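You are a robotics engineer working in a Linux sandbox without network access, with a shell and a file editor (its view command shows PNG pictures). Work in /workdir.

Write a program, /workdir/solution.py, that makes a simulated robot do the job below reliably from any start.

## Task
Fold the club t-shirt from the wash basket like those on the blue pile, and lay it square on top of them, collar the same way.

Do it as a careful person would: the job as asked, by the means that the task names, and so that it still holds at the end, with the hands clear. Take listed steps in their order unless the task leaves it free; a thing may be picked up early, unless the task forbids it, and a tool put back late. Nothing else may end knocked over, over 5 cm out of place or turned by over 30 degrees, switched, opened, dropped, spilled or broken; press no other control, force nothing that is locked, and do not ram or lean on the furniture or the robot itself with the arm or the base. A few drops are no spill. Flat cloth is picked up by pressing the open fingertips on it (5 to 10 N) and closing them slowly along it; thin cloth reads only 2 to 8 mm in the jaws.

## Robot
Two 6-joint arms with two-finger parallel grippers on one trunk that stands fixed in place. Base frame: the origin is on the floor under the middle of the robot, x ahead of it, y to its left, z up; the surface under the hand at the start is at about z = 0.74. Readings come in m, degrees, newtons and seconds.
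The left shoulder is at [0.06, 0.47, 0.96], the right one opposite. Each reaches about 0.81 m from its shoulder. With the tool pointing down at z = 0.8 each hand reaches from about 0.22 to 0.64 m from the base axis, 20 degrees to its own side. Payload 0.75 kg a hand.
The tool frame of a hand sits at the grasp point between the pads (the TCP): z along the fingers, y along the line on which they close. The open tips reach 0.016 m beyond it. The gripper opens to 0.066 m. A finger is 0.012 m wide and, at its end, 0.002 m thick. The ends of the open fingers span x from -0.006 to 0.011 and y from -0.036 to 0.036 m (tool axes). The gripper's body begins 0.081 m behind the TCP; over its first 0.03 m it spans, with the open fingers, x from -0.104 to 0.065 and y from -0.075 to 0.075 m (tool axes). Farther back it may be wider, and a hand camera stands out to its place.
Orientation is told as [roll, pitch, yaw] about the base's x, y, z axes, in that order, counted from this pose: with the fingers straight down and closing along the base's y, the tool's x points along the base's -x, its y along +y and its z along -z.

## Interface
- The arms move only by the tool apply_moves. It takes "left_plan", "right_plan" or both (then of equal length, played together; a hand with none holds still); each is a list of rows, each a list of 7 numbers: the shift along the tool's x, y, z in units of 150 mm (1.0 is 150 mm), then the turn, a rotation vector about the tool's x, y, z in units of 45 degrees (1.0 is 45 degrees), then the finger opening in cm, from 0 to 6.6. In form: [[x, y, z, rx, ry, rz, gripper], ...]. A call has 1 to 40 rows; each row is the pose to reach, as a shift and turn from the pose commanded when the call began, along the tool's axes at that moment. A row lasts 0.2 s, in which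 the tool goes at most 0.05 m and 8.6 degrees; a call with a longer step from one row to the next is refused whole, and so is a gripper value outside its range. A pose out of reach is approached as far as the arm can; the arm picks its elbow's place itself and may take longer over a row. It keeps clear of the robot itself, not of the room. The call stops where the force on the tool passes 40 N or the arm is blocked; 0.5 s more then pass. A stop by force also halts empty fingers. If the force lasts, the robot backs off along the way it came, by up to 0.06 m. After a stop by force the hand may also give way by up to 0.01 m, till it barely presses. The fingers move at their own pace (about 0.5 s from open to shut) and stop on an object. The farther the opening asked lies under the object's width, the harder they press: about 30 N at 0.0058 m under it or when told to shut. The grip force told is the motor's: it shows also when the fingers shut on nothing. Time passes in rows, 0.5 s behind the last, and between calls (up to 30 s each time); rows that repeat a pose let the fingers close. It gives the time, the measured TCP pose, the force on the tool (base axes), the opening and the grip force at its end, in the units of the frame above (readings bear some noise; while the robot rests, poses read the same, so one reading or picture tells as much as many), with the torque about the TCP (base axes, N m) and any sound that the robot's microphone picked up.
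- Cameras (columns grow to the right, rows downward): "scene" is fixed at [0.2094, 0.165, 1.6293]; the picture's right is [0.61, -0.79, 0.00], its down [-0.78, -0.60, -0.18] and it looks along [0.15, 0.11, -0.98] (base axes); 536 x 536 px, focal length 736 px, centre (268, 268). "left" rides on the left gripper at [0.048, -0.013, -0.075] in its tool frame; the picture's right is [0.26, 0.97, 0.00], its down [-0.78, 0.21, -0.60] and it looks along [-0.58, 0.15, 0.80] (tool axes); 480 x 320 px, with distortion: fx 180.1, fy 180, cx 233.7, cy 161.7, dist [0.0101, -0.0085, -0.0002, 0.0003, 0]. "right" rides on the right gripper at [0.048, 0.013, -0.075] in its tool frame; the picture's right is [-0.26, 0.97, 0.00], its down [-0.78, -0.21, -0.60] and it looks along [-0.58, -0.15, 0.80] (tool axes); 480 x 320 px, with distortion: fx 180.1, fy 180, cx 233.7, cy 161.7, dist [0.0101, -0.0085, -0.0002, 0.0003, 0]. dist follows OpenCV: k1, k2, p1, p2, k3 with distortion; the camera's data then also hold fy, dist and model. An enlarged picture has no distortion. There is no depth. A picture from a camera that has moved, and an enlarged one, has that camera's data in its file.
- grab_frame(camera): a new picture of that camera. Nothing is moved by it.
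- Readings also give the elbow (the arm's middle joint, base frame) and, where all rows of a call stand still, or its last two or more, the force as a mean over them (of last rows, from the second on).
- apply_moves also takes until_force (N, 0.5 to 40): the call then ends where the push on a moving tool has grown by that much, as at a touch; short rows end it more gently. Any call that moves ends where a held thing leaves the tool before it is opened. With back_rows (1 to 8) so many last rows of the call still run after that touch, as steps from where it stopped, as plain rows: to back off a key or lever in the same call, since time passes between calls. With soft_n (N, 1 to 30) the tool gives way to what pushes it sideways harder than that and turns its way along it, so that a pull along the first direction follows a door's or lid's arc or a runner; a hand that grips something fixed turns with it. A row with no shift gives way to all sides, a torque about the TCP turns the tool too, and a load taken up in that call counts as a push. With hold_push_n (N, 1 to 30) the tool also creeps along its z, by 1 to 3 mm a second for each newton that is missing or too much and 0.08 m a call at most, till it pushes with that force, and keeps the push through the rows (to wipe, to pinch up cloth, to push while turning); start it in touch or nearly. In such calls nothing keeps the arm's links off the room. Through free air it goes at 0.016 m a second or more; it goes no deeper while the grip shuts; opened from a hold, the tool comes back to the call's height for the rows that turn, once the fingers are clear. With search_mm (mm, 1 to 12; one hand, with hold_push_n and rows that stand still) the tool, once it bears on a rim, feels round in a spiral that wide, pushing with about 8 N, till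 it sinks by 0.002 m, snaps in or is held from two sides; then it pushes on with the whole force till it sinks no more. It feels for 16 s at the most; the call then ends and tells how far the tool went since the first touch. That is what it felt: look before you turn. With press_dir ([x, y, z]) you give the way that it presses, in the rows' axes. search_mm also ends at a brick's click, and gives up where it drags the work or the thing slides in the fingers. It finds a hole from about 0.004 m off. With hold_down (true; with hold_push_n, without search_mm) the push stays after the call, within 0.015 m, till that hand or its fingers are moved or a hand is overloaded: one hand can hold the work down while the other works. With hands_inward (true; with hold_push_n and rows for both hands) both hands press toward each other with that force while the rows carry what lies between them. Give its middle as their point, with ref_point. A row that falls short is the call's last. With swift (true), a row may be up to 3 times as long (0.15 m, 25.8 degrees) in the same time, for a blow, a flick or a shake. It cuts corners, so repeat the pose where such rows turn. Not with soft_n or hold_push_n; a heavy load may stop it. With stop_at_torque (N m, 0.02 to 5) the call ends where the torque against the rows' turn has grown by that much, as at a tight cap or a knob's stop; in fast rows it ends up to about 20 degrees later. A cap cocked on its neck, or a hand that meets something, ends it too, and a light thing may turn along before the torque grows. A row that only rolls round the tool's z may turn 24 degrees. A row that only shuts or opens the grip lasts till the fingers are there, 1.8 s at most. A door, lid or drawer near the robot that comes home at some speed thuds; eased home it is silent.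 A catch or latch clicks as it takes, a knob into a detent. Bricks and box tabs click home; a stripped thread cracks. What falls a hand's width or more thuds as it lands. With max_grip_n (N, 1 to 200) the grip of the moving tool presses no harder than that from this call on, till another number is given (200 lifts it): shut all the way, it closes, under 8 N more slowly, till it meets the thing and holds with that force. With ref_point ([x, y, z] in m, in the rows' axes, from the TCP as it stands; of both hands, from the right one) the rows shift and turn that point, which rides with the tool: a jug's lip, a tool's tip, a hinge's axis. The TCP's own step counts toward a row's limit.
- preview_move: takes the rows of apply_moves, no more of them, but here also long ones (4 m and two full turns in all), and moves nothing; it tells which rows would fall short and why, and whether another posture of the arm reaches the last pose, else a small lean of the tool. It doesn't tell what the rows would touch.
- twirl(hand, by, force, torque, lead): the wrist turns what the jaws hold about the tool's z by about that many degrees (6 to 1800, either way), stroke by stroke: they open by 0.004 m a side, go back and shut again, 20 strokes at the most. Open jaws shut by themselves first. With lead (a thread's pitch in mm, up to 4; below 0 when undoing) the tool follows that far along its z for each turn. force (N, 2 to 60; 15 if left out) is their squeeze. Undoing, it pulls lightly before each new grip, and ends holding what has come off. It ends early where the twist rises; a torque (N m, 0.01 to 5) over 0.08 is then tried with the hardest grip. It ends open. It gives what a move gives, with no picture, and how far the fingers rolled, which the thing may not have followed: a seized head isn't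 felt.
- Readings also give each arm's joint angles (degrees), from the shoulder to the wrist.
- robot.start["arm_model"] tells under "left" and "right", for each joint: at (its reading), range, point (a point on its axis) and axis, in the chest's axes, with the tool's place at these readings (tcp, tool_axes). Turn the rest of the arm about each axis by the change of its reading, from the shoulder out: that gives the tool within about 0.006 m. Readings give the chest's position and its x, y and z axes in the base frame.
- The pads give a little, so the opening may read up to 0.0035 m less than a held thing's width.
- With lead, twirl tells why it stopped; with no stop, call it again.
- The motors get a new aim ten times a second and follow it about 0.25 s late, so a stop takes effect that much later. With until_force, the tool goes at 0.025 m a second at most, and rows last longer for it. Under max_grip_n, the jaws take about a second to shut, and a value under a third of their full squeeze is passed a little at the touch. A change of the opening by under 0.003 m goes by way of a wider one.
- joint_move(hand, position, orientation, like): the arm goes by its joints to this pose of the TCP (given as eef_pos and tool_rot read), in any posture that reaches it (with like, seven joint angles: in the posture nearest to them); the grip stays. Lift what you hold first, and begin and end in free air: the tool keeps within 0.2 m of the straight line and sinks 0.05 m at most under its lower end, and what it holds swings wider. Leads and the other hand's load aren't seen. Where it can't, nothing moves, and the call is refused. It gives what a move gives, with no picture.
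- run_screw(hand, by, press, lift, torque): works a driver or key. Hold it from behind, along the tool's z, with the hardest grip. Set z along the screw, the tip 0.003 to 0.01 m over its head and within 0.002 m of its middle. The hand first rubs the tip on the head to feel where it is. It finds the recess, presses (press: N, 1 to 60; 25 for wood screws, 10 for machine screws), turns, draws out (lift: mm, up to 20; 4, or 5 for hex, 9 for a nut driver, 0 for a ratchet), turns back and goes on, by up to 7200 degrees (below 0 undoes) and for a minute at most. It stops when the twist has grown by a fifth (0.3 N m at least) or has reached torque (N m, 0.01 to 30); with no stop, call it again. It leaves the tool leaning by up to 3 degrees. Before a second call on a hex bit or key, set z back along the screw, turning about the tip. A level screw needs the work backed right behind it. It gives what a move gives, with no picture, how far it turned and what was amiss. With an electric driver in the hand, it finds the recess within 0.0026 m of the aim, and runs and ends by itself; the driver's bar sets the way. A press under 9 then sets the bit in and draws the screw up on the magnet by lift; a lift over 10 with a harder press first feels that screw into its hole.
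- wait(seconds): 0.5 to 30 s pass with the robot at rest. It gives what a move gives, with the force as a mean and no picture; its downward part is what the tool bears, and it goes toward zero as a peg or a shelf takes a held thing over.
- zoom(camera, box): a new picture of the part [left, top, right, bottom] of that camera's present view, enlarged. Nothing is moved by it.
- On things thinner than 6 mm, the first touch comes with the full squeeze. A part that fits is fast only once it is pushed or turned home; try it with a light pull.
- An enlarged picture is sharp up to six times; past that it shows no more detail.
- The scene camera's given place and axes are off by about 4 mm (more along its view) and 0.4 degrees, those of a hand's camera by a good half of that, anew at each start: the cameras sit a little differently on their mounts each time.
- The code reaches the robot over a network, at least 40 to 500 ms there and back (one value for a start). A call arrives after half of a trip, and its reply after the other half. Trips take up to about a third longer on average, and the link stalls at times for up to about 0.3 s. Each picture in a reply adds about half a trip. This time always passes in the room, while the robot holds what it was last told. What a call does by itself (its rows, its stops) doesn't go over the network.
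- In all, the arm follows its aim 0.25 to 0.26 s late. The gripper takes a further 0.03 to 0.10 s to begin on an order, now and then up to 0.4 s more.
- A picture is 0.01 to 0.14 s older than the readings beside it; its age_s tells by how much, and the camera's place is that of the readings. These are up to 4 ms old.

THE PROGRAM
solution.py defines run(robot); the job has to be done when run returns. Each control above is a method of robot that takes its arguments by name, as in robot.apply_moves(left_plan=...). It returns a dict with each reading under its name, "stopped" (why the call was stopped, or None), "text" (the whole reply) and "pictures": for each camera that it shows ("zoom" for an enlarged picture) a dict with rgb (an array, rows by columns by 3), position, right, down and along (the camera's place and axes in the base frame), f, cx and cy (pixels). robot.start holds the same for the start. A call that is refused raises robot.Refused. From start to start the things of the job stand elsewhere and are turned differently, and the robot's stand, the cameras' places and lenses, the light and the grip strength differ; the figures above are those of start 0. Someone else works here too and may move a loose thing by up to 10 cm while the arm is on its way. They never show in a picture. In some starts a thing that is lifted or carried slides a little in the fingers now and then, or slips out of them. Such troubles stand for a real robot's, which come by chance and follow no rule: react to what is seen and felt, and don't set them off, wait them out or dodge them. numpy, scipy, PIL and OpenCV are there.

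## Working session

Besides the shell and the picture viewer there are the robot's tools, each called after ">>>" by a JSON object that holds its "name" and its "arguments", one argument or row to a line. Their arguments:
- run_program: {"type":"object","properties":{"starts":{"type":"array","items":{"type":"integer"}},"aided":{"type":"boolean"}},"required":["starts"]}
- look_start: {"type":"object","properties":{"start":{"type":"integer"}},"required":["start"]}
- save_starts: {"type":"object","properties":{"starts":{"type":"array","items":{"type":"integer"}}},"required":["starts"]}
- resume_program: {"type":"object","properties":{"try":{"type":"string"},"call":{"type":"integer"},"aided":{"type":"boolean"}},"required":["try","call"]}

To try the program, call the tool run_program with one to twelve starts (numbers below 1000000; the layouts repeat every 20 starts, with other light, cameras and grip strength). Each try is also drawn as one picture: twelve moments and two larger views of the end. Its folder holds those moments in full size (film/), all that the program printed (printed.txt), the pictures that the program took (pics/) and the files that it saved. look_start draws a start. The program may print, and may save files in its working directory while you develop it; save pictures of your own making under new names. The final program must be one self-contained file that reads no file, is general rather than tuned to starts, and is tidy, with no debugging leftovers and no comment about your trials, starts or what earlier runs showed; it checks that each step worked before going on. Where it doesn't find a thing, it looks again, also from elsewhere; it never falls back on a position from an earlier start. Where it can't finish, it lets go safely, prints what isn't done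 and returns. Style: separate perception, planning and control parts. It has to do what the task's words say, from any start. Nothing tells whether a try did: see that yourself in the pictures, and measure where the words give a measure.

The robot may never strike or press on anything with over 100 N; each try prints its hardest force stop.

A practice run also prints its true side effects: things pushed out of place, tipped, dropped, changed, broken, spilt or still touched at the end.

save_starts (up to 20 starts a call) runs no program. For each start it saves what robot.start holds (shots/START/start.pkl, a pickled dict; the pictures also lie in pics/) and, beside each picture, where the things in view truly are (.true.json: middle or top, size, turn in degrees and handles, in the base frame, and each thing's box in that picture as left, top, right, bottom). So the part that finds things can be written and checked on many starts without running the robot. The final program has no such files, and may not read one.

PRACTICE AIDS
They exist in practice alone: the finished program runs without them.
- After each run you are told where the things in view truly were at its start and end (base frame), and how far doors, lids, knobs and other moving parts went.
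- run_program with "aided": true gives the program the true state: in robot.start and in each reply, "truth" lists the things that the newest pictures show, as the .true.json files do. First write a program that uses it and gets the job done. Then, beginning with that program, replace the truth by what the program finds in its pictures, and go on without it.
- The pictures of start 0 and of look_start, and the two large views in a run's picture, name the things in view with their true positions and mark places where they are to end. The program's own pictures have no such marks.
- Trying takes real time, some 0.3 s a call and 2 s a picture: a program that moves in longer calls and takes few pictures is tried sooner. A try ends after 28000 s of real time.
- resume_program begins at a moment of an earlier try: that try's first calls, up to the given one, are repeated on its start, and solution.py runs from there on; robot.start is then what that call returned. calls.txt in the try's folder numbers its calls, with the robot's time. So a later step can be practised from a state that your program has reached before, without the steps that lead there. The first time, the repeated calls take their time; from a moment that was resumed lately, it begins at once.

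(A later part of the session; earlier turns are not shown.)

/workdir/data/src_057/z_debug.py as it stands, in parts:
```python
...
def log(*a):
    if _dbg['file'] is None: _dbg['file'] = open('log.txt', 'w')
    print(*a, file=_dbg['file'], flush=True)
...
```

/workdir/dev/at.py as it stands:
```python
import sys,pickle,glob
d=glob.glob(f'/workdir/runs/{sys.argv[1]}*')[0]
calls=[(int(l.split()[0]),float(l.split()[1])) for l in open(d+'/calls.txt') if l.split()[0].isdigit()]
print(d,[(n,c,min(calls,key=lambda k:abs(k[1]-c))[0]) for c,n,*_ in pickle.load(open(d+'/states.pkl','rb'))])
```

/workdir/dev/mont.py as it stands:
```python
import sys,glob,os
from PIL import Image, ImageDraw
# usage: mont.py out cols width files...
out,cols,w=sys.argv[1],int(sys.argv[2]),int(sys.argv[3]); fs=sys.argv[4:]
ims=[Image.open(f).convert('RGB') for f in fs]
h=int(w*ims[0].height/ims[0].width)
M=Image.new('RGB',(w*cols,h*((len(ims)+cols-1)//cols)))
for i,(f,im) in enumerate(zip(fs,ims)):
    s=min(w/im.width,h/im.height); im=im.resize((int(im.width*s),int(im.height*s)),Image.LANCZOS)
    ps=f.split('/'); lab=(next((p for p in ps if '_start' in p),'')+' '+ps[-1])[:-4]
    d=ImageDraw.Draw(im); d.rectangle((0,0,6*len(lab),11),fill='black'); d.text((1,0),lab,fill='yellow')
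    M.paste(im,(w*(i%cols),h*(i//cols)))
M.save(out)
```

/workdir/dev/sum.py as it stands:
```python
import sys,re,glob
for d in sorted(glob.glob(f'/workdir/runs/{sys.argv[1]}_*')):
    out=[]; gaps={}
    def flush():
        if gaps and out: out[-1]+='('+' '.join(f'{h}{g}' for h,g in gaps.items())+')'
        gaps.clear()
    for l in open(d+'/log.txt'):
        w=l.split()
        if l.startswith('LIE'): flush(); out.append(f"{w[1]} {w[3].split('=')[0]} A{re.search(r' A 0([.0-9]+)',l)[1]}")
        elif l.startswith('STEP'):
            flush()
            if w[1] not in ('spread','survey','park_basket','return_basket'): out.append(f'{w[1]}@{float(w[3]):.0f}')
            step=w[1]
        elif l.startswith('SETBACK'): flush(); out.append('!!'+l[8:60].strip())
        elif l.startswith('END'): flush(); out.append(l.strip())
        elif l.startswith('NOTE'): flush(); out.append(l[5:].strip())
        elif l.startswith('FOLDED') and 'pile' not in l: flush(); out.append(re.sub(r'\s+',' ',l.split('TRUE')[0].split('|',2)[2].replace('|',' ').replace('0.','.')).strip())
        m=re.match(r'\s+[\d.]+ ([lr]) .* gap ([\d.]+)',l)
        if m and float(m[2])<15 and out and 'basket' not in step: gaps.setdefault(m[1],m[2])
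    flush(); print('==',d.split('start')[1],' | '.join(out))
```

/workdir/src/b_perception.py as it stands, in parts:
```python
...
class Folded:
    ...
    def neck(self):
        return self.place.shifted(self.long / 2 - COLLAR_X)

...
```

>>> {"name": "run_program", "arguments": {
  "starts": [220,222,223,227,229,238],
  "aided": true
}}

```text
start 220: the program ran to its end; ended at 572 s after 306 calls; force stops 0; side effects: none; picture: runs/057_start220/film.png
truly, at the start (base frame, m): blue club t-shirt middle [0.428, 0.219, 0.776], its own corners (two of the hem, then the upper outer ends) [[0.397, 0.19, 0.746], [0.416, 0.246, 0.745], [0.411, 0.309, 0.745], [0.458, 0.166, 0.745]], the middle of its top edge [0.451, 0.279, 0.769], 19% lying open; wash basket middle [0.419, 0.222, 0.77], turned -99.0 degrees
truly, at the end (base frame, m): blue club t-shirt middle [0.633, -0.593, 0.756], its own corners (two of the hem, then the upper outer ends) [[0.632, -0.521, 0.757], [0.649, -0.642, 0.746], [0.697, -0.543, 0.746], [0.663, -0.624, 0.741]], the middle of its top edge [0.767, -0.569, 0.742], 29% lying open; folded blue t-shirt middle [0.429, -0.586, 0.771], turned -89.0 degrees; folded blue t-shirt middle [0.429, -0.583, 0.75], turned -91.0 degrees
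spread: a pose was out of reach
spread: stopped in row 11 (right hand): the arm was blocked; the commanded pose is now the measured 
spread: stopped in row 11 (right hand): the arm was blocked; the commanded pose is now the measured 
spread: stopped in row 9 (right hand): the arm was blocked; the commanded pose is now the measured o

start 222: the program ran to its end; ended at 588 s after 329 calls; force stops 0; side effects: none; picture: runs/057_start222/film.png
truly, at the start (base frame, m): blue club t-shirt middle [0.466, -0.097, 0.776], its own corners (two of the hem, then the upper outer ends) [[0.449, -0.137, 0.746], [0.445, -0.078, 0.745], [0.414, -0.022, 0.745], [0.515, -0.134, 0.745]], the middle of its top edge [0.463, -0.033, 0.769], 20% lying open; wash basket middle [0.456, -0.099, 0.77], turned -75.0 degrees
truly, at the end (base frame, m): blue club t-shirt middle [0.407, -0.2, 0.756], its own corners (two of the hem, then the upper outer ends) [[0.344, -0.218, 0.759], [0.334, 0.011, 0.758], [0.35, -0.273, 0.751], [0.466, -0.279, 0.741]], the middle of its top edge [0.402, -0.365, 0.742], 36% lying open

start 223: the program ran to its end; ended at 296 s after 186 calls; force stops 0; side effects: none; picture: runs/057_start223/film.png
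truly, at the start (base frame, m): blue club t-shirt middle [0.437, -0.105, 0.776], its own corners (two of the hem, then the upper outer ends) [[0.398, -0.122, 0.746], [0.435, -0.076, 0.745], [0.45, -0.014, 0.745], [0.449, -0.165, 0.745]], the middle of its top edge [0.478, -0.055, 0.769], 20% lying open; wash basket middle [0.429, -0.099, 0.77], turned -118.0 degrees
truly, at the end (base frame, m): blue club t-shirt middle [0.357, -0.838, 0.798], its own corners (two of the hem, then the upper outer ends) [[0.391, -0.78, 0.8], [0.383, -0.878, 0.806], [0.397, -0.786, 0.819], [0.414, -0.874, 0.801]], the middle of its top edge [0.459, -0.85, 0.784], 25% lying open

start 227: the program ran to its end; ended at 587 s after 305 calls; force stops 0; side effects: none; picture: runs/057_start227/film.png
truly, at the start (base frame, m): blue club t-shirt middle [0.439, -0.086, 0.776], its own corners (two of the hem, then the upper outer ends) [[0.404, -0.111, 0.746], [0.431, -0.059, 0.745], [0.433, 0.005, 0.745], [0.462, -0.143, 0.745]], the middle of its top edge [0.469, -0.03, 0.769], 20% lying open; wash basket middle [0.43, -0.083, 0.77], turned -106.0 degrees
truly, at the end (base frame, m): blue club t-shirt middle [0.538, -0.212, 0.748], its own corners (two of the hem, then the upper outer ends) [[0.368, -0.079, 0.742], [0.555, 0.052, 0.742], [0.521, -0.248, 0.741], [0.468, -0.348, 0.741]], the middle of its top edge [0.634, -0.377, 0.751], 66% lying open; wash basket middle [0.695, -0.661, 0.77], turned -95.0 degrees
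stack: the folded shirt is out of reach
stack: the folded shirt is out of reach

start 229: the program ran to its end; ended at 569 s after 392 calls; force stops 0; side effects: none; picture: runs/057_start229/film.png
truly, at the start (base frame, m): blue club t-shirt middle [0.454, 0.03, 0.776], its own corners (two of the hem, then the upper outer ends) [[0.437, -0.009, 0.746], [0.433, 0.05, 0.745], [0.402, 0.106, 0.745], [0.503, -0.007, 0.745]], the middle of its top edge [0.451, 0.094, 0.769], 20% lying open; wash basket middle [0.445, 0.029, 0.77], turned -75.0 degrees
truly, at the end (base frame, m): blue club t-shirt middle [0.367, -0.225, 0.747], its own corners (two of the hem, then the upper outer ends) [[0.426, -0.016, 0.742], [0.376, 0.001, 0.742], [0.402, -0.343, 0.745], [0.287, -0.324, 0.742]], the middle of its top edge [0.333, -0.416, 0.742], 51% lying open; folded blue t-shirt middle [0.383, -0.738, 0.771], turned -89.0 degrees; folded blue t-shirt middle [0.381, -0.735, 0.75], turned -91.0 degrees

start 238: the program ran to its end; ended at 575 s after 326 calls; force stops 0; side effects: none; picture: runs/057_start238/film.png
truly, at the start (base frame, m): blue club t-shirt middle [0.409, -0.151, 0.776], its own corners (two of the hem, then the upper outer ends) [[0.384, -0.185, 0.746], [0.393, -0.126, 0.745], [0.377, -0.065, 0.745], [0.448, -0.198, 0.745]], the middle of its top edge [0.422, -0.088, 0.769], 20% lying open; wash basket middle [0.4, -0.15, 0.77], turned -89.0 degrees
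truly, at the end (base frame, m): blue club t-shirt middle [0.338, -0.19, 0.751], its own corners (two of the hem, then the upper outer ends) [[0.41, 0.01, 0.742], [0.348, 0.006, 0.742], [0.33, -0.232, 0.756], [0.485, -0.271, 0.753]], the middle of its top edge [0.319, -0.364, 0.742], 56% lying open
```

```bash
cd /workdir; python3 dev/sum.py 057; fs=$(ls runs/057_*/d*_{packet,pair,top}.png | sort); python3 dev/mont.py /tmp/m.png 6 300 $fs
```

```text
== 220 !!a pose was out of reach(r4.2) | DRAG -0.27 A.042(r8.4) | ENDS 0.14 A.048(r2.8 l2.8) | SIDE+1 0.96 A.109(r3.1 l6.2) | SIDE-1 0.94 A.112(r3.6 l3.4) | SIDE+1 1.08 A.123 | !!stopped in row 11 (right hand): the arm was blocked; | SIDE+1 1.08 A.123 | !!stopped in row 11 (right hand): the arm was blocked; | DRAG 1.08 A.122 | !!stopped in row 9 (right hand): the arm was blocked; | DRAG 1.08 A.125(r2.0) | ENDS 0.58 A.071(r3.4 l4.5) | ENDS 0.89 A.105(r3.1 l3.4) | SIDE+1 1.00 A.091(r2.8 l3.6) | SIDE-1 0.93 A.122(r4.2 l3.6) | SIDE+1 1.08 A.124(r3.4 l4.2) | FOLD 1.07 A.133(r3.9 l4.2) | fold_across@442 | L .433 W .176 b .007 d .007 em [ 0 -4] 2 wr .0 | fine(l7.0 r4.8) | fold_across@469 | L .366 W .180 b .007 d .014 em [-5 -4] 2 wr .0 | fine(l6.7 r5.3) | fold_across@495 | L .228 W .194 b .012 d .007 em [-5 -4] 6 wr .0 | wrong width 0.8, askew 0.9, sticking out 0.9 | stack@553 | rel [-58 237] -1.0 | stack@572 | END 572.1 the shirt is not folded on the pile
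== 222 DRAG -0.25 A.041(r3.2) | ENDS 0.35 A.053(r5.5 l8.1) | DRAG 0.59 A.072(r7.2) | ENDS 0.31 A.053(r4.1 l4.9) | SIDE+1 1.05 A.092(r3.8 l3.5) | SIDE-1 0.98 A.120(r6.4 l6.4) | SIDE+1 1.08 A.129(r7.8 l3.5) | FOLD 1.07 A.125(r3.2 l3.8) | fold_across@280 | L .437 W .166 b .003 d .007 em [-2 -2] 0 wr .0 | fine(l7.0 r6.4) | fold_across@300 | L .355 W .169 b .005 d .005 em [-5 -2] 1 wr .0 | fine(l7.2 r7.5) | fold_across@326 | L .225 W .171 b .006 d .008 em [-8 -4] 4 wr .0 | fine | stack@379 | rel [-71 399] 1.9 | stack@398 | rel [245  -1] 4.1(r4.9) | inspect@423 | L .248 W .174 b .009 d .012 em [-17 -26] -8 wr 1.7 | collar off the middle 1.6, collar off the end 0.9, askew 1.1, wrinkled 5.4, wrong length 1.4 | start_over@425(r8.1) | DRAG -0.48 A.029(r7.0) | DRAG -0.31 A.039(r3.5) | ENDS 0.53 A.063(r2.0 l4.6) | DRAG 0.94 A.093(r2.9) | END 587.9 the shirt is not folded on the pile
== 223 DRAG -0.28 A.045(r4.2) | ENDS 0.15 A.047(r2.2 l8.1) | SIDE+1 0.74 A.082(r3.2 l2.3) | SIDE+1 0.94 A.137(r4.0 l3.8) | FOLD 1.07 A.126(r3.2 l3.8) | fold_across@171 | L .439 W .174 b .004 d .010 em [ 1 -4] 1 wr .0 | fine(l4.2 r6.4) | fold_across@194 | L .374 W .176 b .002 d .019 em [-1 -3] 3 wr .0 | fine(l6.1 r6.6) | fold_across@217 | L .223 W .179 b .004 d .006 em [-3 -3] 6 wr .3 | askew 0.9 | stack@253 | rel [  1 349] 2.7 | stack@270 | rel [247  -2] 1.2(r4.8) | inspect@291 | L .215 W .179 b .009 d .006 em [ 0 -14] 5 wr .1 | collar off the middle 0.9 | END 293.6 []
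== 227 DRAG -0.23 A.047(r4.4) | ENDS 0.24 A.047(r3.1 l2.4) | SIDE+1 0.94 A.100(r3.1 l5.4) | FOLD 1.05 A.125(r3.7 l4.1) | fold_across@172 | L .432 W .172 b .007 d .012 em [-1 8] 2 wr .0 | fine(l4.8 r6.5) | fold_across@198 | L .348 W .176 b .006 d .008 em [-4 7] 2 wr .0 | fine(l5.1 r4.8) | fold_across@220 | L .245 W .182 b .005 d .004 em [-8 3] 5 wr 3.0 | wrinkled 1.5, wrong length 1.2 | stack@261 | rel [-60 386] -3.9 | stack@282 | rel [255  21] 10.7 | !!the folded shirt is out of reach | stack@285 | rel [255  21] 10.7 | !!the folded shirt is out of reach | stack@285 | rel [255  22] 10.9(r6.5) | inspect@318 | L .222 W .177 b .018 d .010 em [ -6 -10] -11 wr 8.4 | askew 1.5, wrinkled 4.2, sticking out 1.4 | start_over@320(r3.7) | DRAG -0.39 A.028(r7.5) | ENDS 0.27 A.054(r3.1 l4.8) | SIDE+1 0.71 A.068(r3.7 l1.7) | DRAG -0.04 A.075(r3.7) | ENDS 0.19 A.050(r3.1 l5.4) | DRAG 0.35 A.065(r2.4) | SIDE+1 0.55 A.069(r8.2 l3.7) | END 587.2 the shirt is not folded on the pile
== 229 DRAG -0.26 A.046(r3.0) | ENDS 0.40 A.055(r3.6 l3.3) | SIDE+1 1.04 A.095(r6.0 l3.0) | SIDE-1 0.90 A.118(r3.3 l3.6) | SIDE+1 0.72 A.117(r3.3 l2.4) | SIDE-1 0.92 A.123(r3.3 l3.0) | SIDE+1 0.63 A.113(r3.3 l4.2) | SIDE-1 0.85 A.116(r3.0 l2.4) | SIDE+1 0.33 A.106(r3.9 l1.5) | SIDE-1 0.92 A.110(r3.6 l3.0) | SIDE+1 0.43 A.105(r3.0 l2.1) | SIDE-1 0.82 A.106(r4.8 l3.3) | DRAG 0.39 A.104(r3.3) | ENDS 0.58 A.072(r3.0 l3.9) | DRAG 0.61 A.078(r3.3) | ENDS 0.29 A.057(r3.9 l3.6) | SIDE-1 0.82 A.098(r3.0 l6.9) | SIDE+1 0.73 A.119(r3.6 l4.5) | FOLD 1.07 A.132(r4.2 l4.5) | fold_across@569 | END 569.4 the shirt is not folded on the pile
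== 238 DRAG -0.32 A.047(r3.0) | ENDS 0.20 A.048(r6.6 l3.9) | SIDE-1 0.54 A.061(r3.9 l3.6) | SIDE+1 0.30 A.111(r3.0 l2.1) | SIDE-1 0.96 A.117(r3.6 l7.5) | SIDE+1 1.08 A.126(r3.3 l2.7) | FOLD 1.08 A.131(r3.3 l3.6) | fold_across@245 | L .433 W .178 b .003 d .012 em [ 2 -4] 1 wr .0 | fine(l4.5 r6.6) | fold_across@269 | L .347 W .179 b .008 d .012 em [ 0 -3] 2 wr .0 | fine(l4.2 r6.9) | fold_across@292 | L .232 W .187 b .013 d .007 em [-2 0] 6 wr .0 | askew 0.8, sticking out 1.0 | stack@334 | rel [-58 401] 2.4 | stack@355 | rel [257  14] -4.7(r6.3) | inspect@382 | L .248 W .172 b .019 d .011 em [ 7 -30] -1 wr 3.0 | collar off the middle 1.9, wrinkled 1.5, sticking out 1.5, wrong length 1.3 | start_over@385(r6.6) | DRAG -0.40 A.023(r1.8) | ENDS -0.24 A.054(r3.0 l3.6) | DRAG 0.25 A.061(r5.1) | ENDS 0.21 A.045(r4.8 l3.0) | SIDE-1 0.48 A.083(r6.0 l4.2) | END 574.5 the shirt is not folded on the pile
```

View /tmp/m.png

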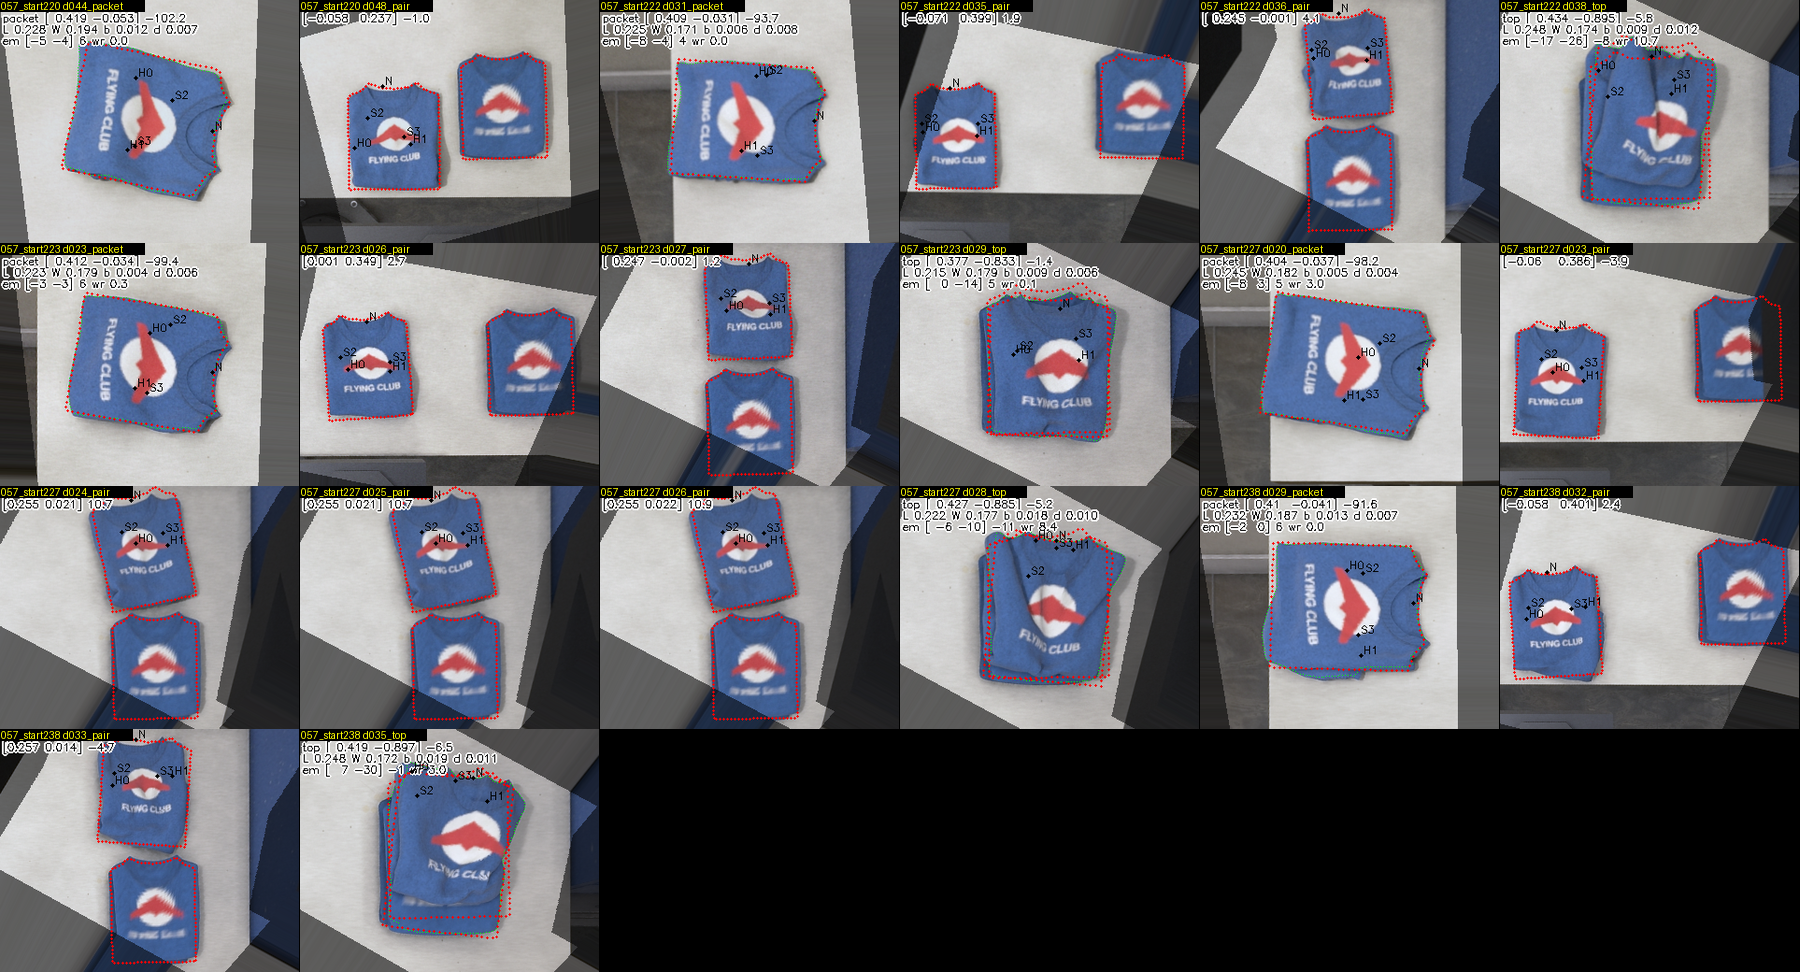

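```bash
cd /workdir && for s in 222 223 227 238; do echo == $s; awk '/STEP stack/{buf=""} {buf=buf"\n"$0} /FOLDED \|top/{print buf; exit}' runs/057_start$s/log.txt | grep -v register | cut -c1-330; done
```

```text
== 222

STEP stack at 398.0
  400.7 r [ 0.281 -0.605  1.466] e[ 4 -9 -6] F[-1  0 -2] tilt 65 gap 65.8 q[-34 -13  33   2  97 162] t2
follow Place(xy=array([ 0.673, -0.893]), yaw=5.019612718929551) [-0.013  0.016] 6.5 0.82
follow Place(xy=array([ 0.428, -0.896]), yaw=0.9509687106190086) [0.002 0.   ] -0.0 0.92
NOTE rel [245  -1] 4.1
TRUE [[0.683, -0.819, 0.756], [0.68, -0.934, 0.751], [0.701, -0.816, 0.759], [0.705, -0.936, 0.741]] neck [0.779, -0.874, 0.742] top 0.785 box [[0.568, -0.971], [0.775, -0.959], [0.756, -0.787], [0.577, -0.802]]
  405.8 r [ 0.596 -0.9    0.881] e[  3   2 -13] F[0 0 0] tilt 42 gap 44.7 q[-34  54  50 -26  42  41] t3
  406.9 r [ 0.596 -0.9    0.811] e[ 0  4 -9] F[ 1 -1  1] tilt 42 gap 44.7 q[-34  59  54 -31  34  47] t1
shift right [ 0.006 -0.01 ] 0.079
  408.3 r [ 0.602 -0.913  0.781] e[ -3   5 -12] F[-3  3  4] tilt 42 gap 44.7 q[-34  65  47 -30  34  45] t6
  409.4 r [ 0.605 -0.915  0.766] e[0 3 1] F[-6  3  8] tilt 42 gap 44.4 q[-35  66  45 -30  33  45] t8
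  410.4 r [ 0.605 -0.915  0.763] e[2 1 4] F[-2  2  7] tilt 42 gap 44.4 q[-35  67  45 -29  32  44] t7
  411.3 r [ 0.605 -0.915  0.761] e[3 0 6] F[0 0 8] tilt 42 gap 44.4 q[-35  67  45 -27  31  42] t7
  412.1 r [ 0.605 -0.915  0.758] e[ 4 -2  9] F[ 1  1 10] tilt 42 gap 44.4 q[-36  67  45 -25  29  40] t7
  413.0 r [ 0.605 -0.915  0.755] e[ 5 -3 11] F[ 0  0 11] tilt 42 gap 44.4 q[-36  66  46 -24  28  40] t9
  413.9 r [ 0.605 -0.915  0.752] e[ 5 -4 14] F[ 0  0 13] tilt 42 gap 44.4 q[-37  66  47 -20  26  36] t8
  415.8 r [ 0.605 -0.915  0.752] e[ 2 -7 13] F[-2 -1 12] tilt 42 gap 4.9 q[-37  66  47 -20  25  34] t18
  417.3 r [ 0.605 -0.915  0.751] e[ 1 -8 14] F[-2  2 13] tilt 42 gap 5.2 q[-37  66  47 -20  25  34] t13
  420.8 r [ 0.35  -0.907  0.822] e[ 1  4 -2] F[1 0 1] tilt 33 gap 5.2 q[-57  29 104   7  15  -2] t25
  422.9 r [ 0.35  -0.907  0.942] e[ -2   6 -23] F[ 0  0 -1] tilt 33 gap 54.5 q[-57  18  99   3  33   2] t13
STEP inspect at 422.9
  425.4 r [ 0.282 -0.604  1.466] e[ 5 -4 -6] F[-1 -1 -2] tilt 65 gap 65.5 q[-32 -14  33   0  97 162] t3
FOLDED |top [ 0.434 -0.895] -5.8|L 0.248 W 0.174 b 0.009 d 0.012|em [-17 -26] -8 wr 10.7 TRUE [[0.509, -0.82, 0.816], [0.473, -0.929, 0.805], [0.469, -0.834, 0.809], [0.495, -0.933, 0.804]] neck [0.53, -0.9, 0.811] top 0.841 box [[0.518, -0.975], [0.56, -0.815], [0.376, -0.789], [0.34, -0.945]]
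== 223

STEP stack at 269.9
  272.9 r [ 0.292 -0.584  1.466] e[ 6 -4 -5] F[ 0  0 -2] tilt 65 gap 65.7 q[-28 -13  32   1  97 162] t7
follow Place(xy=array([ 0.634, -0.829]), yaw=2.51199342011148) [-0.008  0.018] 10.7 0.77
follow Place(xy=array([ 0.387, -0.832]), yaw=1.293042770293141) [0.002 0.   ] -0.1 0.92
NOTE rel [247  -2] 1.2
TRUE [[0.623, -0.784, 0.746], [0.616, -0.877, 0.75], [0.65, -0.772, 0.754], [0.64, -0.876, 0.741]] neck [0.724, -0.831, 0.742] top 0.785 box [[0.519, -0.923], [0.72, -0.915], [0.716, -0.746], [0.525, -0.748]]
  276.7 r [ 0.557 -0.832  0.882] e[ 1  7 -7] F[-1  1 -1] tilt 16 gap 44.6 q[-32  55  38 -12  78  52] t2
  277.8 r [ 0.557 -0.832  0.812] e[ 1  6 -6] F[1 0 0] tilt 16 gap 44.6 q[-32  58  44 -13  68  54] t1
shift right [-0.01  -0.002] 0.039
  279.1 r [ 0.546 -0.84   0.779] e[ 1  5 -5] F[0 1 1] tilt 16 gap 44.6 q[-33  60  48 -13  63  54] t6
  280.0 r [ 0.546 -0.84   0.766] e[ 3  4 -2] F[1 0 3] tilt 16 gap 44.5 q[-33  60  49 -13  61  54] t10
  280.8 r [ 0.546 -0.84   0.764] e[3 4 0] F[-1  2  5] tilt 16 gap 44.5 q[-33  61  49 -13  61  54] t8
  281.5 r [ 0.546 -0.84   0.761] e[3 3 2] F[-3  2  7] tilt 16 gap 44.5 q[-33  61  49 -13  61  54] t8
  282.3 r [ 0.546 -0.84   0.758] e[4 2 4] F[-4  1  9] tilt 16 gap 44.5 q[-33  61  49 -14  60  55] t7
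  283.0 r [ 0.546 -0.84   0.755] e[4 2 7] F[-5  3 11] tilt 16 gap 44.5 q[-33  61  49 -14  60  55] t9
  285.1 r [ 0.546 -0.84   0.755] e[6 1 6] F[-1  0 11] tilt 16 gap 4.8 q[-33  61  48 -14  60  55] t30
  286.2 r [ 0.546 -0.84   0.754] e[7 0 7] F[ 1  1 10] tilt 16 gap 4.9 q[-33  61  48 -14  60  55] t15
  289.4 r [ 0.293 -0.836  0.821] e[ 3  3 -2] F[0 0 1] tilt 16 gap 4.8 q[-53  22 111 -14  34  40] t34
  291.3 r [ 0.293 -0.836  0.941] e[  0   6 -17] F[ 0  0 -1] tilt 16 gap 55.1 q[-54  11 104 -10  54  35] t14
STEP inspect at 291.3
  293.6 r [ 0.292 -0.585  1.466] e[ 6 -4 -4] F[-1  0 -1] tilt 65 gap 66.0 q[-27 -12  30   0  98 163] t2
FOLDED |top [ 0.377 -0.833] -1.4|L 0.215 W 0.179 b 0.009 d 0.006|em [  0 -14] 5 wr 0.1 TRUE [[0.391, -0.78, 0.8], [0.383, -0.878, 0.806], [0.397, -0.786, 0.819], [0.414, -0.874, 0.801]] neck [0.459, -0.85, 0.784] top 0.824 box [[0.452, -0.935], [0.456, -0.747], [0.267, -0.756], [0.254, -0.914]]
== 227

STEP stack at 284.7
follow Place(xy=array([ 0.687, -0.859]), yaw=11.795620354722047) [-0.002  0.007] 7.2 0.74
follow Place(xy=array([ 0.433, -0.884]), yaw=0.8525511561561814) [ 0.002 -0.   ] -0.3 0.93
NOTE rel [255  22] 10.9
TRUE [[0.695, -0.845, 0.743], [0.692, -0.913, 0.745], [0.72, -0.816, 0.752], [0.718, -0.904, 0.741]] neck [0.787, -0.836, 0.742] top 0.792 box [[0.579, -0.962], [0.793, -0.943], [0.763, -0.75], [0.559, -0.796]]
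  297.0 r [ 0.602 -0.877  0.881] e[-1  1 -5] F[ 1 -1  0] tilt 40 gap 44.5 q[-31  52  50 -28  47  46] t3
  298.3 r [ 0.602 -0.877  0.811] e[-2  1 -4] F[0 0 2] tilt 40 gap 44.5 q[-31  58  53 -32  39  52] t1
shift right [-0.004 -0.   ] 0.035
  300.2 r [ 0.6   -0.878  0.776] e[1 2 0] F[-2  2  7] tilt 40 gap 44.5 q[-31  61  54 -35  36  55] t5
  301.4 r [ 0.597 -0.879  0.76 ] e[ 7  3 11] F[-2  2 12] tilt 40 gap 44.2 q[-31  62  54 -37  34  57] t10
  302.6 r [ 0.597 -0.879  0.757] e[ 7  2 11] F[-2  2 11] tilt 40 gap 44.5 q[-31  62  54 -38  34  57] t10
  303.7 r [ 0.597 -0.879  0.754] e[ 8  2 13] F[-2  3 15] tilt 40 gap 44.2 q[-31  62  53 -38  33  57] t9
  304.8 r [ 0.597 -0.879  0.752] e[ 8  1 16] F[-3  4 15] tilt 40 gap 44.5 q[-31  62  53 -38  33  58] t11
  305.8 r [ 0.597 -0.879  0.749] e[ 9  1 18] F[-5  5 18] tilt 40 gap 44.5 q[-31  62  53 -39  33  58] t11
  311.6 r [ 0.597 -0.879  0.749] e[ 7 -5 17] F[-2  1 16] tilt 40 gap 6.5 q[-32  63  52 -38  33  58] t54
  315.3 r [ 0.334 -0.886  0.822] e[ 3  4 -4] F[1 0 1] tilt 40 gap 4.8 q[-50  26 114 -80  15  99] t35
  317.5 r [ 0.334 -0.886  0.942] e[  0   4 -18] F[ 1  0 -1] tilt 40 gap 55.1 q[-50  13 109 -34  27  50] t17
STEP inspect at 317.5
  320.1 r [ 0.284 -0.601  1.466] e[ 3 -3 -6] F[ 0  1 -2] tilt 65 gap 66.0 q[-30 -14  34   0  96 162] t4
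FOLDED |top [ 0.427 -0.885] -5.2|L 0.222 W 0.177 b 0.018 d 0.010|em [ -6 -10] -11 wr 8.4 TRUE [[0.525, -0.867, 0.792], [0.511, -0.922, 0.791], [0.473, -0.856, 0.802], [0.515, -0.897, 0.788]] neck [0.525, -0.898, 0.788] top 0.833 box [[0.496, -0.999], [0.53, -0.8], [0.342, -0.8], [0.315, -0.952]]
== 238

STEP stack at 354.8
  357.8 r [ 0.284 -0.601  1.466] e[ 4 -3  0] F[ 0  0 -3] tilt 65 gap 65.4 q[-31 -12  28   1  99 162] t4
follow Place(xy=array([ 0.686, -0.878]), yaw=-3.702965004748421) [-0.01   0.008] 4.4 0.65
follow Place(xy=array([ 0.43 , -0.897]), yaw=1.0207770747196037) [0.002 0.   ] -0.1 0.93
NOTE rel [257  14] -4.7
TRUE [[0.695, -0.81, 0.759], [0.714, -0.938, 0.743], [0.721, -0.815, 0.753], [0.714, -0.906, 0.741]] neck [0.793, -0.86, 0.742] top 0.781 box [[0.556, -0.935], [0.785, -0.955], [0.787, -0.783], [0.595, -0.771]]
  362.9 r [ 0.605 -0.873  0.881] e[ 3  3 -5] F[0 0 1] tilt 42 gap 44.4 q[-30  52  51 -31  45  50] t3
  364.0 r [ 0.605 -0.873  0.811] e[ 3  3 -6] F[0 0 1] tilt 42 gap 44.4 q[-30  59  53 -36  38  56] t1
shift right [ 0.004 -0.004] 0.035
  365.6 r [ 0.606 -0.881  0.778] e[  2   8 -10] F[-3  2  2] tilt 42 gap 44.4 q[-30  63  51 -37  37  57] t4
  366.6 r [ 0.608 -0.885  0.764] e[ 6  8 -1] F[-3  3  5] tilt 42 gap 44.4 q[-30  65  48 -38  36  57] t9
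  367.5 r [ 0.608 -0.885  0.761] e[7 7 2] F[-2  3  7] tilt 42 gap 44.4 q[-30  66  48 -38  36  57] t7
  368.4 r [ 0.608 -0.885  0.758] e[8 6 4] F[-4  4  8] tilt 42 gap 44.4 q[-30  66  47 -38  36  57] t8
  369.2 r [ 0.608 -0.885  0.755] e[9 5 7] F[-4  3 10] tilt 42 gap 44.4 q[-30  66  47 -38  36  58] t7
  370.1 r [ 0.608 -0.885  0.752] e[10  5  9] F[-4  3  9] tilt 42 gap 44.4 q[-30  66  47 -38  36  58] t7
  371.0 r [ 0.608 -0.885  0.75 ] e[11  4 12] F[-4  2 11] tilt 42 gap 44.4 q[-30  66  47 -38  35  58] t8
  376.6 r [ 0.608 -0.885  0.75 ] e[ 8  0 10] F[-2  1 11] tilt 42 gap 6.3 q[-31  67  47 -39  35  58] t44
  380.1 r [ 0.346 -0.903  0.822] e[ 6  7 -6] F[0 1 1] tilt 32 gap 3.6 q[-55  29 105  -7  15  10] t28
  382.2 r [ 0.346 -0.903  0.942] e[  5   5 -20] F[ 1 -1 -1] tilt 32 gap 55.2 q[-55  18  98  -2  35   5] t14
STEP inspect at 382.2
  384.7 r [ 0.282 -0.604  1.466] e[ 7 -2 -6] F[-1  0 -2] tilt 65 gap 66.0 q[-31 -15  35   0  96 162] t4
FOLDED |top [ 0.419 -0.897] -6.5|L 0.248 W 0.172 b 0.019 d 0.011|em [  7 -30] -1 wr 3.0 TRUE [[0.535, -0.842, 0.786], [0.491, -0.956, 0.799], [0.499, -0.851, 0.81], [0.521, -0.908, 0.789]] neck [0.526, -0.935, 0.796] top 0.834 box [[0.526, -0.979], [0.541, -0.808], [0.362, -0.8], [0.347, -0.953]]
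```

```bash
cd /workdir && cat > dev/tr.py <<'EOF'
"""tr.py runglob : true size of the shirt at each folded stage"""
import sys,glob,re,numpy as np
for d in sorted(sum((glob.glob(f'/workdir/runs/{a}*') for a in sys.argv[1:]),[])):
    print(d[-12:]); prev=''
    for l in open(d+'/log.txt'):
        if 'TRUE' in l and not l.startswith('LIE'):
            m=re.search(r'TRUE (.*) neck (.*) top (.*) box (.*)',l); oc,neck,top,box=[np.array(eval(x)) for x in m.groups()]
            if not len(box): print('   no box',top); continue
            c=box.mean(0); e=np.roll(box,-1,0)-box; mids=box+e/2; k=np.linalg.norm(mids-neck[:2],axis=1).argmin()
            u=mids[k]-mids[(k+2)%4]; L=np.linalg.norm(u); u/=L; v=np.array([-u[1],u[0]]); R=np.array([u,v])
            f=lambda p:' '.join(f'({a:.0f},{b:.0f})' for a,b in np.atleast_2d((p[...,:2]-c)@R.T*1000))
            print('  ',(l.split()[1] if l.startswith('FOLDED') else 'pair').ljust(8),c.round(3),f'yaw {np.degrees(np.arctan2(u[1],u[0])):.0f} sides',np.roll(np.linalg.norm(e,axis=1)*1000,-k).round().astype(int),'top',top,'neck',f(neck),'H',f(oc[:2]),'S',f(oc[2:]))
EOF
python3 dev/tr.py 057 055 054_start181 054_start186; python3 dev/at.py 057_start222
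```

```text
054_start181
/workdir/runs/057_start222 [('survey', 0, 1), ('park_basket', 4.3, 3), ('park_basket', 21.1, 12), ('spread', 25.0, 13), ('spread', 46.3, 26), ('spread', 72.2, 40), ('spread', 100.8, 55), ('spread', 132.6, 69), ('spread', 162.6, 86), ('spread', 188.8, 100), ('spread', 218.9, 115), ('spread', 248.3, 130), ('fold_across', 280.4, 146), ('fold_across', 300.4, 160), ('fold_across', 325.6, 175), ('return_basket', 342.1, 185), ('return_basket', 361.0, 193), ('return_basket', 375.7, 201), ('stack', 378.6, 202), ('stack', 398.0, 215), ('inspect', 422.9, 234), ('start_over', 425.4, 235), ('park_basket', 459.2, 258), ('park_basket', 475.1, 266), ('spread', 479.0, 267), ('spread', 507.4, 284), ('spread', 533.9, 298), ('spread', 558.0, 314), ('spread', 587.9, 329)]Traceback (most recent call last):
  File "/workdir/dev/tr.py", line 7, in <module>
    m=re.search(r'TRUE (.*) neck (.*) top (.*) box (.*)',l); oc,neck,top,box=[np.array(eval(x)) for x in m.groups()]
                                                                                                         ^^^^^^^^
AttributeError: 'NoneType' object has no attribute 'groups'
```

```bash
cd /workdir && python3 dev/tr.py 057 056
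```

```text
056_start202
   |strip   [ 0.372 -0.21 ] yaw -99 sides [171 419 173 415] top 0.764 neck (214,-3) H (-208,18) (-208,-29) S (132,49) (132,-68)
   |strip   [ 0.381 -0.136] yaw -97 sides [178 318 172 317] top 0.772 neck (167,1) H (-72,26) (-87,-37) S (85,52) (86,-66)
   |packet  [ 0.404 -0.032] yaw -96 sides [203 192 169 196] top 0.785 neck (109,-7) H (27,35) (20,-32) S (35,46) (58,-37)
   pair     [ 0.342 -0.503] yaw 5 sides [204 193 166 196] top 0.781 neck (111,-8) H (31,35) (22,-32) S (37,46) (61,-35)
   |top     [ 0.681 -0.869] yaw 18 sides [204 195 166 196] top 0.779 neck (112,-7) H (32,36) (23,-33) S (38,46) (61,-35)
056_start203
   |strip   [ 0.383 -0.197] yaw -104 sides [138 441 188 418] top 0.771 neck (207,15) H (-229,59) (-192,-55) S (135,51) (91,-57)
   |strip   [ 0.371 -0.198] yaw -99 sides [163 420 143 423] top 0.771 neck (220,-5) H (-178,4) (-178,3) S (140,58) (112,-47)
   |strip   [ 0.39 -0.13] yaw -98 sides [160 332 176 316] top 0.783 neck (174,-5) H (-151,41) (-149,12) S (92,59) (64,-47)
   |packet  [ 0.426 -0.031] yaw -92 sides [203 173 180 199] top 0.797 neck (118,-11) H (-71,31) (-64,6) S (35,40) (24,-17)
   pair     [ 0.348 -0.471] yaw 3 sides [201 192 167 207] top 0.81 neck (126,-10) H (-72,45) (-66,16) S (40,41) (29,-14)
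   |top     [ 0.601 -0.815] yaw -1 sides [205 194 166 208] top 0.81 neck (128,-10) H (-75,46) (-68,18) S (42,41) (29,-13)
056_start204
   |strip   [ 0.377 -0.194] yaw -100 sides [167 418 151 410] top 0.768 neck (209,14) H (-164,7) (-198,-24) S (149,52) (129,-73)
   |strip   [ 0.396 -0.122] yaw -99 sides [168 314 163 326] top 0.78 neck (163,14) H (-98,4) (-109,-42) S (102,51) (86,-75)
   |packet  [ 0.437 -0.034] yaw -87 sides [168 192 165 203] top 0.789 neck (103,14) H (-5,-28) (-19,-70) S (44,51) (14,-71)
   pair     [ 0.357 -0.513] yaw -4 sides [167 191 157 209] top 0.795 neck (103,13) H (-3,-33) (-20,-83) S (44,48) (20,-74)
   |top     [ 0.627 -0.775] yaw 3 sides [167 192 157 208] top 0.795 neck (104,13) H (-3,-34) (-20,-83) S (45,48) (20,-75)
056_start207
056_start208
   |strip   [ 0.377 -0.202] yaw -101 sides [163 404 158 414] top 0.767 neck (214,3) H (-189,2) (-193,-69) S (140,45) (122,-72)
   |strip   [ 0.387 -0.132] yaw -101 sides [165 301 182 297] top 0.783 neck (158,3) H (-108,11) (-111,-60) S (85,46) (66,-72)
   |packet  [ 0.424 -0.008] yaw -95 sides [178 191 175 199] top 0.782 neck (110,7) H (24,6) (-8,-76) S (36,45) (17,-62)
   pair     [ 0.347 -0.392] yaw 2 sides [179 192 170 200] top 0.781 neck (111,8) H (25,4) (-9,-79) S (37,43) (19,-64)
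   |top     [ 0.619 -0.63 ] yaw 3 sides [180 192 168 202] top 0.78 neck (111,9) H (26,3) (-8,-79) S (38,42) (20,-65)
056_start210
057_start220
   |strip   [ 0.373 -0.201] yaw -99 sides [183 418 164 414] top 0.763 neck (218,8) H (-207,21) (-198,-11) S (147,60) (126,-45)
   |strip   [ 0.384 -0.132] yaw -101 sides [183 338 168 316] top 0.786 neck (174,8) H (-118,58) (-106,-25) S (102,60) (82,-46)
   |packet  [ 0.409 -0.039] yaw -100 sides [192 192 179 195] top 0.794 neck (108,13) H (-18,71) (-12,-37) S (41,47) (-2,-30)
   pair     [ 0.354 -0.356] yaw 3 sides [200 188 178 202] top 0.794 neck (113,7) H (-15,73) (-13,-47) S (46,42) (3,-34)
057_start222
   |strip   [ 0.364 -0.207] yaw -100 sides [159 423 158 414] top 0.765 neck (217,5) H (-207,13) (-205,-19) S (137,71) (128,-60)
   |strip   [ 0.381 -0.131] yaw -98 sides [159 327 161 320] top 0.783 neck (170,6) H (-95,62) (-89,-41) S (89,70) (82,-61)
   |packet  [ 0.415 -0.022] yaw -93 sides [172 183 170 203] top 0.785 neck (109,-0) H (19,61) (2,-51) S (35,64) (26,-56)
   pair     [ 0.344 -0.49 ] yaw 3 sides [172 180 169 208] top 0.785 neck (110,-2) H (18,60) (6,-55) S (36,61) (32,-59)
   pair     [ 0.669 -0.88 ] yaw 4 sides [173 180 169 207] top 0.785 neck (110,-2) H (18,60) (7,-55) S (36,61) (32,-59)
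   |top     [ 0.449 -0.881] yaw -9 sides [165 186 160 181] top 0.841 neck (83,-6) H (50,70) (32,-44) S (13,50) (54,-44)
057_start223
   |strip   [ 0.367 -0.201] yaw -99 sides [164 419 149 415] top 0.761 neck (214,-0) H (-198,19) (-202,-10) S (138,64) (117,-55)
   |strip   [ 0.382 -0.127] yaw -100 sides [161 344 160 317] top 0.787 neck (168,2) H (-105,45) (-105,-26) S (91,67) (70,-52)
   |packet  [ 0.414 -0.028] yaw -97 sides [170 195 172 194] top 0.787 neck (103,-2) H (3,44) (-9,-40) S (31,61) (10,-45)
   pair     [ 0.37 -0.49] yaw 4 sides [168 191 173 201] top 0.786 neck (103,-0) H (4,48) (-6,-42) S (31,61) (14,-43)
   pair     [ 0.62  -0.833] yaw 1 sides [169 191 175 201] top 0.785 neck (104,-1) H (4,49) (-5,-44) S (32,60) (19,-43)
   |top     [ 0.357 -0.838] yaw -2 sides [188 189 159 199] top 0.824 neck (102,-9) H (32,59) (27,-39) S (38,53) (58,-34)
057_start227
   |strip   [ 0.372 -0.2  ] yaw -97 sides [180 423 157 415] top 0.763 neck (215,13) H (-208,13) (-193,-13) S (153,38) (131,-55)
   |strip   [ 0.377 -0.138] yaw -96 sides [182 323 170 310] top 0.776 neck (164,14) H (-78,20) (-84,-42) S (102,41) (80,-54)
   |packet  [ 0.399 -0.027] yaw -96 sides [194 210 172 212] top 0.792 neck (115,8) H (23,16) (9,-49) S (53,40) (36,-46)
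   pair     [ 0.357 -0.503] yaw -2 sides [195 208 170 216] top 0.793 neck (115,9) H (24,14) (10,-53) S (52,39) (37,-47)
   pair     [ 0.674 -0.863] yaw 9 sides [195 209 167 215] top 0.792 neck (116,9) H (24,14) (11,-52) S (53,39) (38,-48)
   pair     [ 0.674 -0.863] yaw 9 sides [195 209 167 215] top 0.792 neck (116,9) H (24,14) (11,-52) S (53,39) (38,-48)
   pair     [ 0.674 -0.863] yaw 9 sides [195 209 167 215] top 0.792 neck (116,9) H (24,14) (11,-52) S (53,39) (38,-48)
   |top     [ 0.421 -0.888] yaw -7 sides [202 188 154 187] top 0.833 neck (105,3) H (101,34) (94,-23) S (48,38) (95,3)
057_start229
057_start238
   |strip   [ 0.368 -0.212] yaw -99 sides [169 419 162 413] top 0.762 neck (212,1) H (-202,18) (-205,-17) S (134,55) (127,-51)
   |strip   [ 0.38  -0.139] yaw -97 sides [168 330 178 311] top 0.78 neck (163,1) H (-91,59) (-67,-58) S (85,54) (79,-51)
   |packet  [ 0.414 -0.026] yaw -92 sides [177 198 166 225] top 0.78 neck (112,6) H (10,51) (36,-75) S (35,48) (32,-44)
   pair     [ 0.357 -0.484] yaw -1 sides [174 194 168 230] top 0.779 neck (113,7) H (11,51) (39,-76) S (36,47) (36,-45)
   pair     [ 0.681 -0.861] yaw -4 sides [172 192 169 230] top 0.781 neck (112,10) H (10,52) (39,-74) S (37,49) (37,-42)
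   |top     [ 0.444 -0.885] yaw -5 sides [172 179 154 181] top 0.834 neck (86,-42) H (87,51) (54,-66) S (52,39) (79,-16)
```

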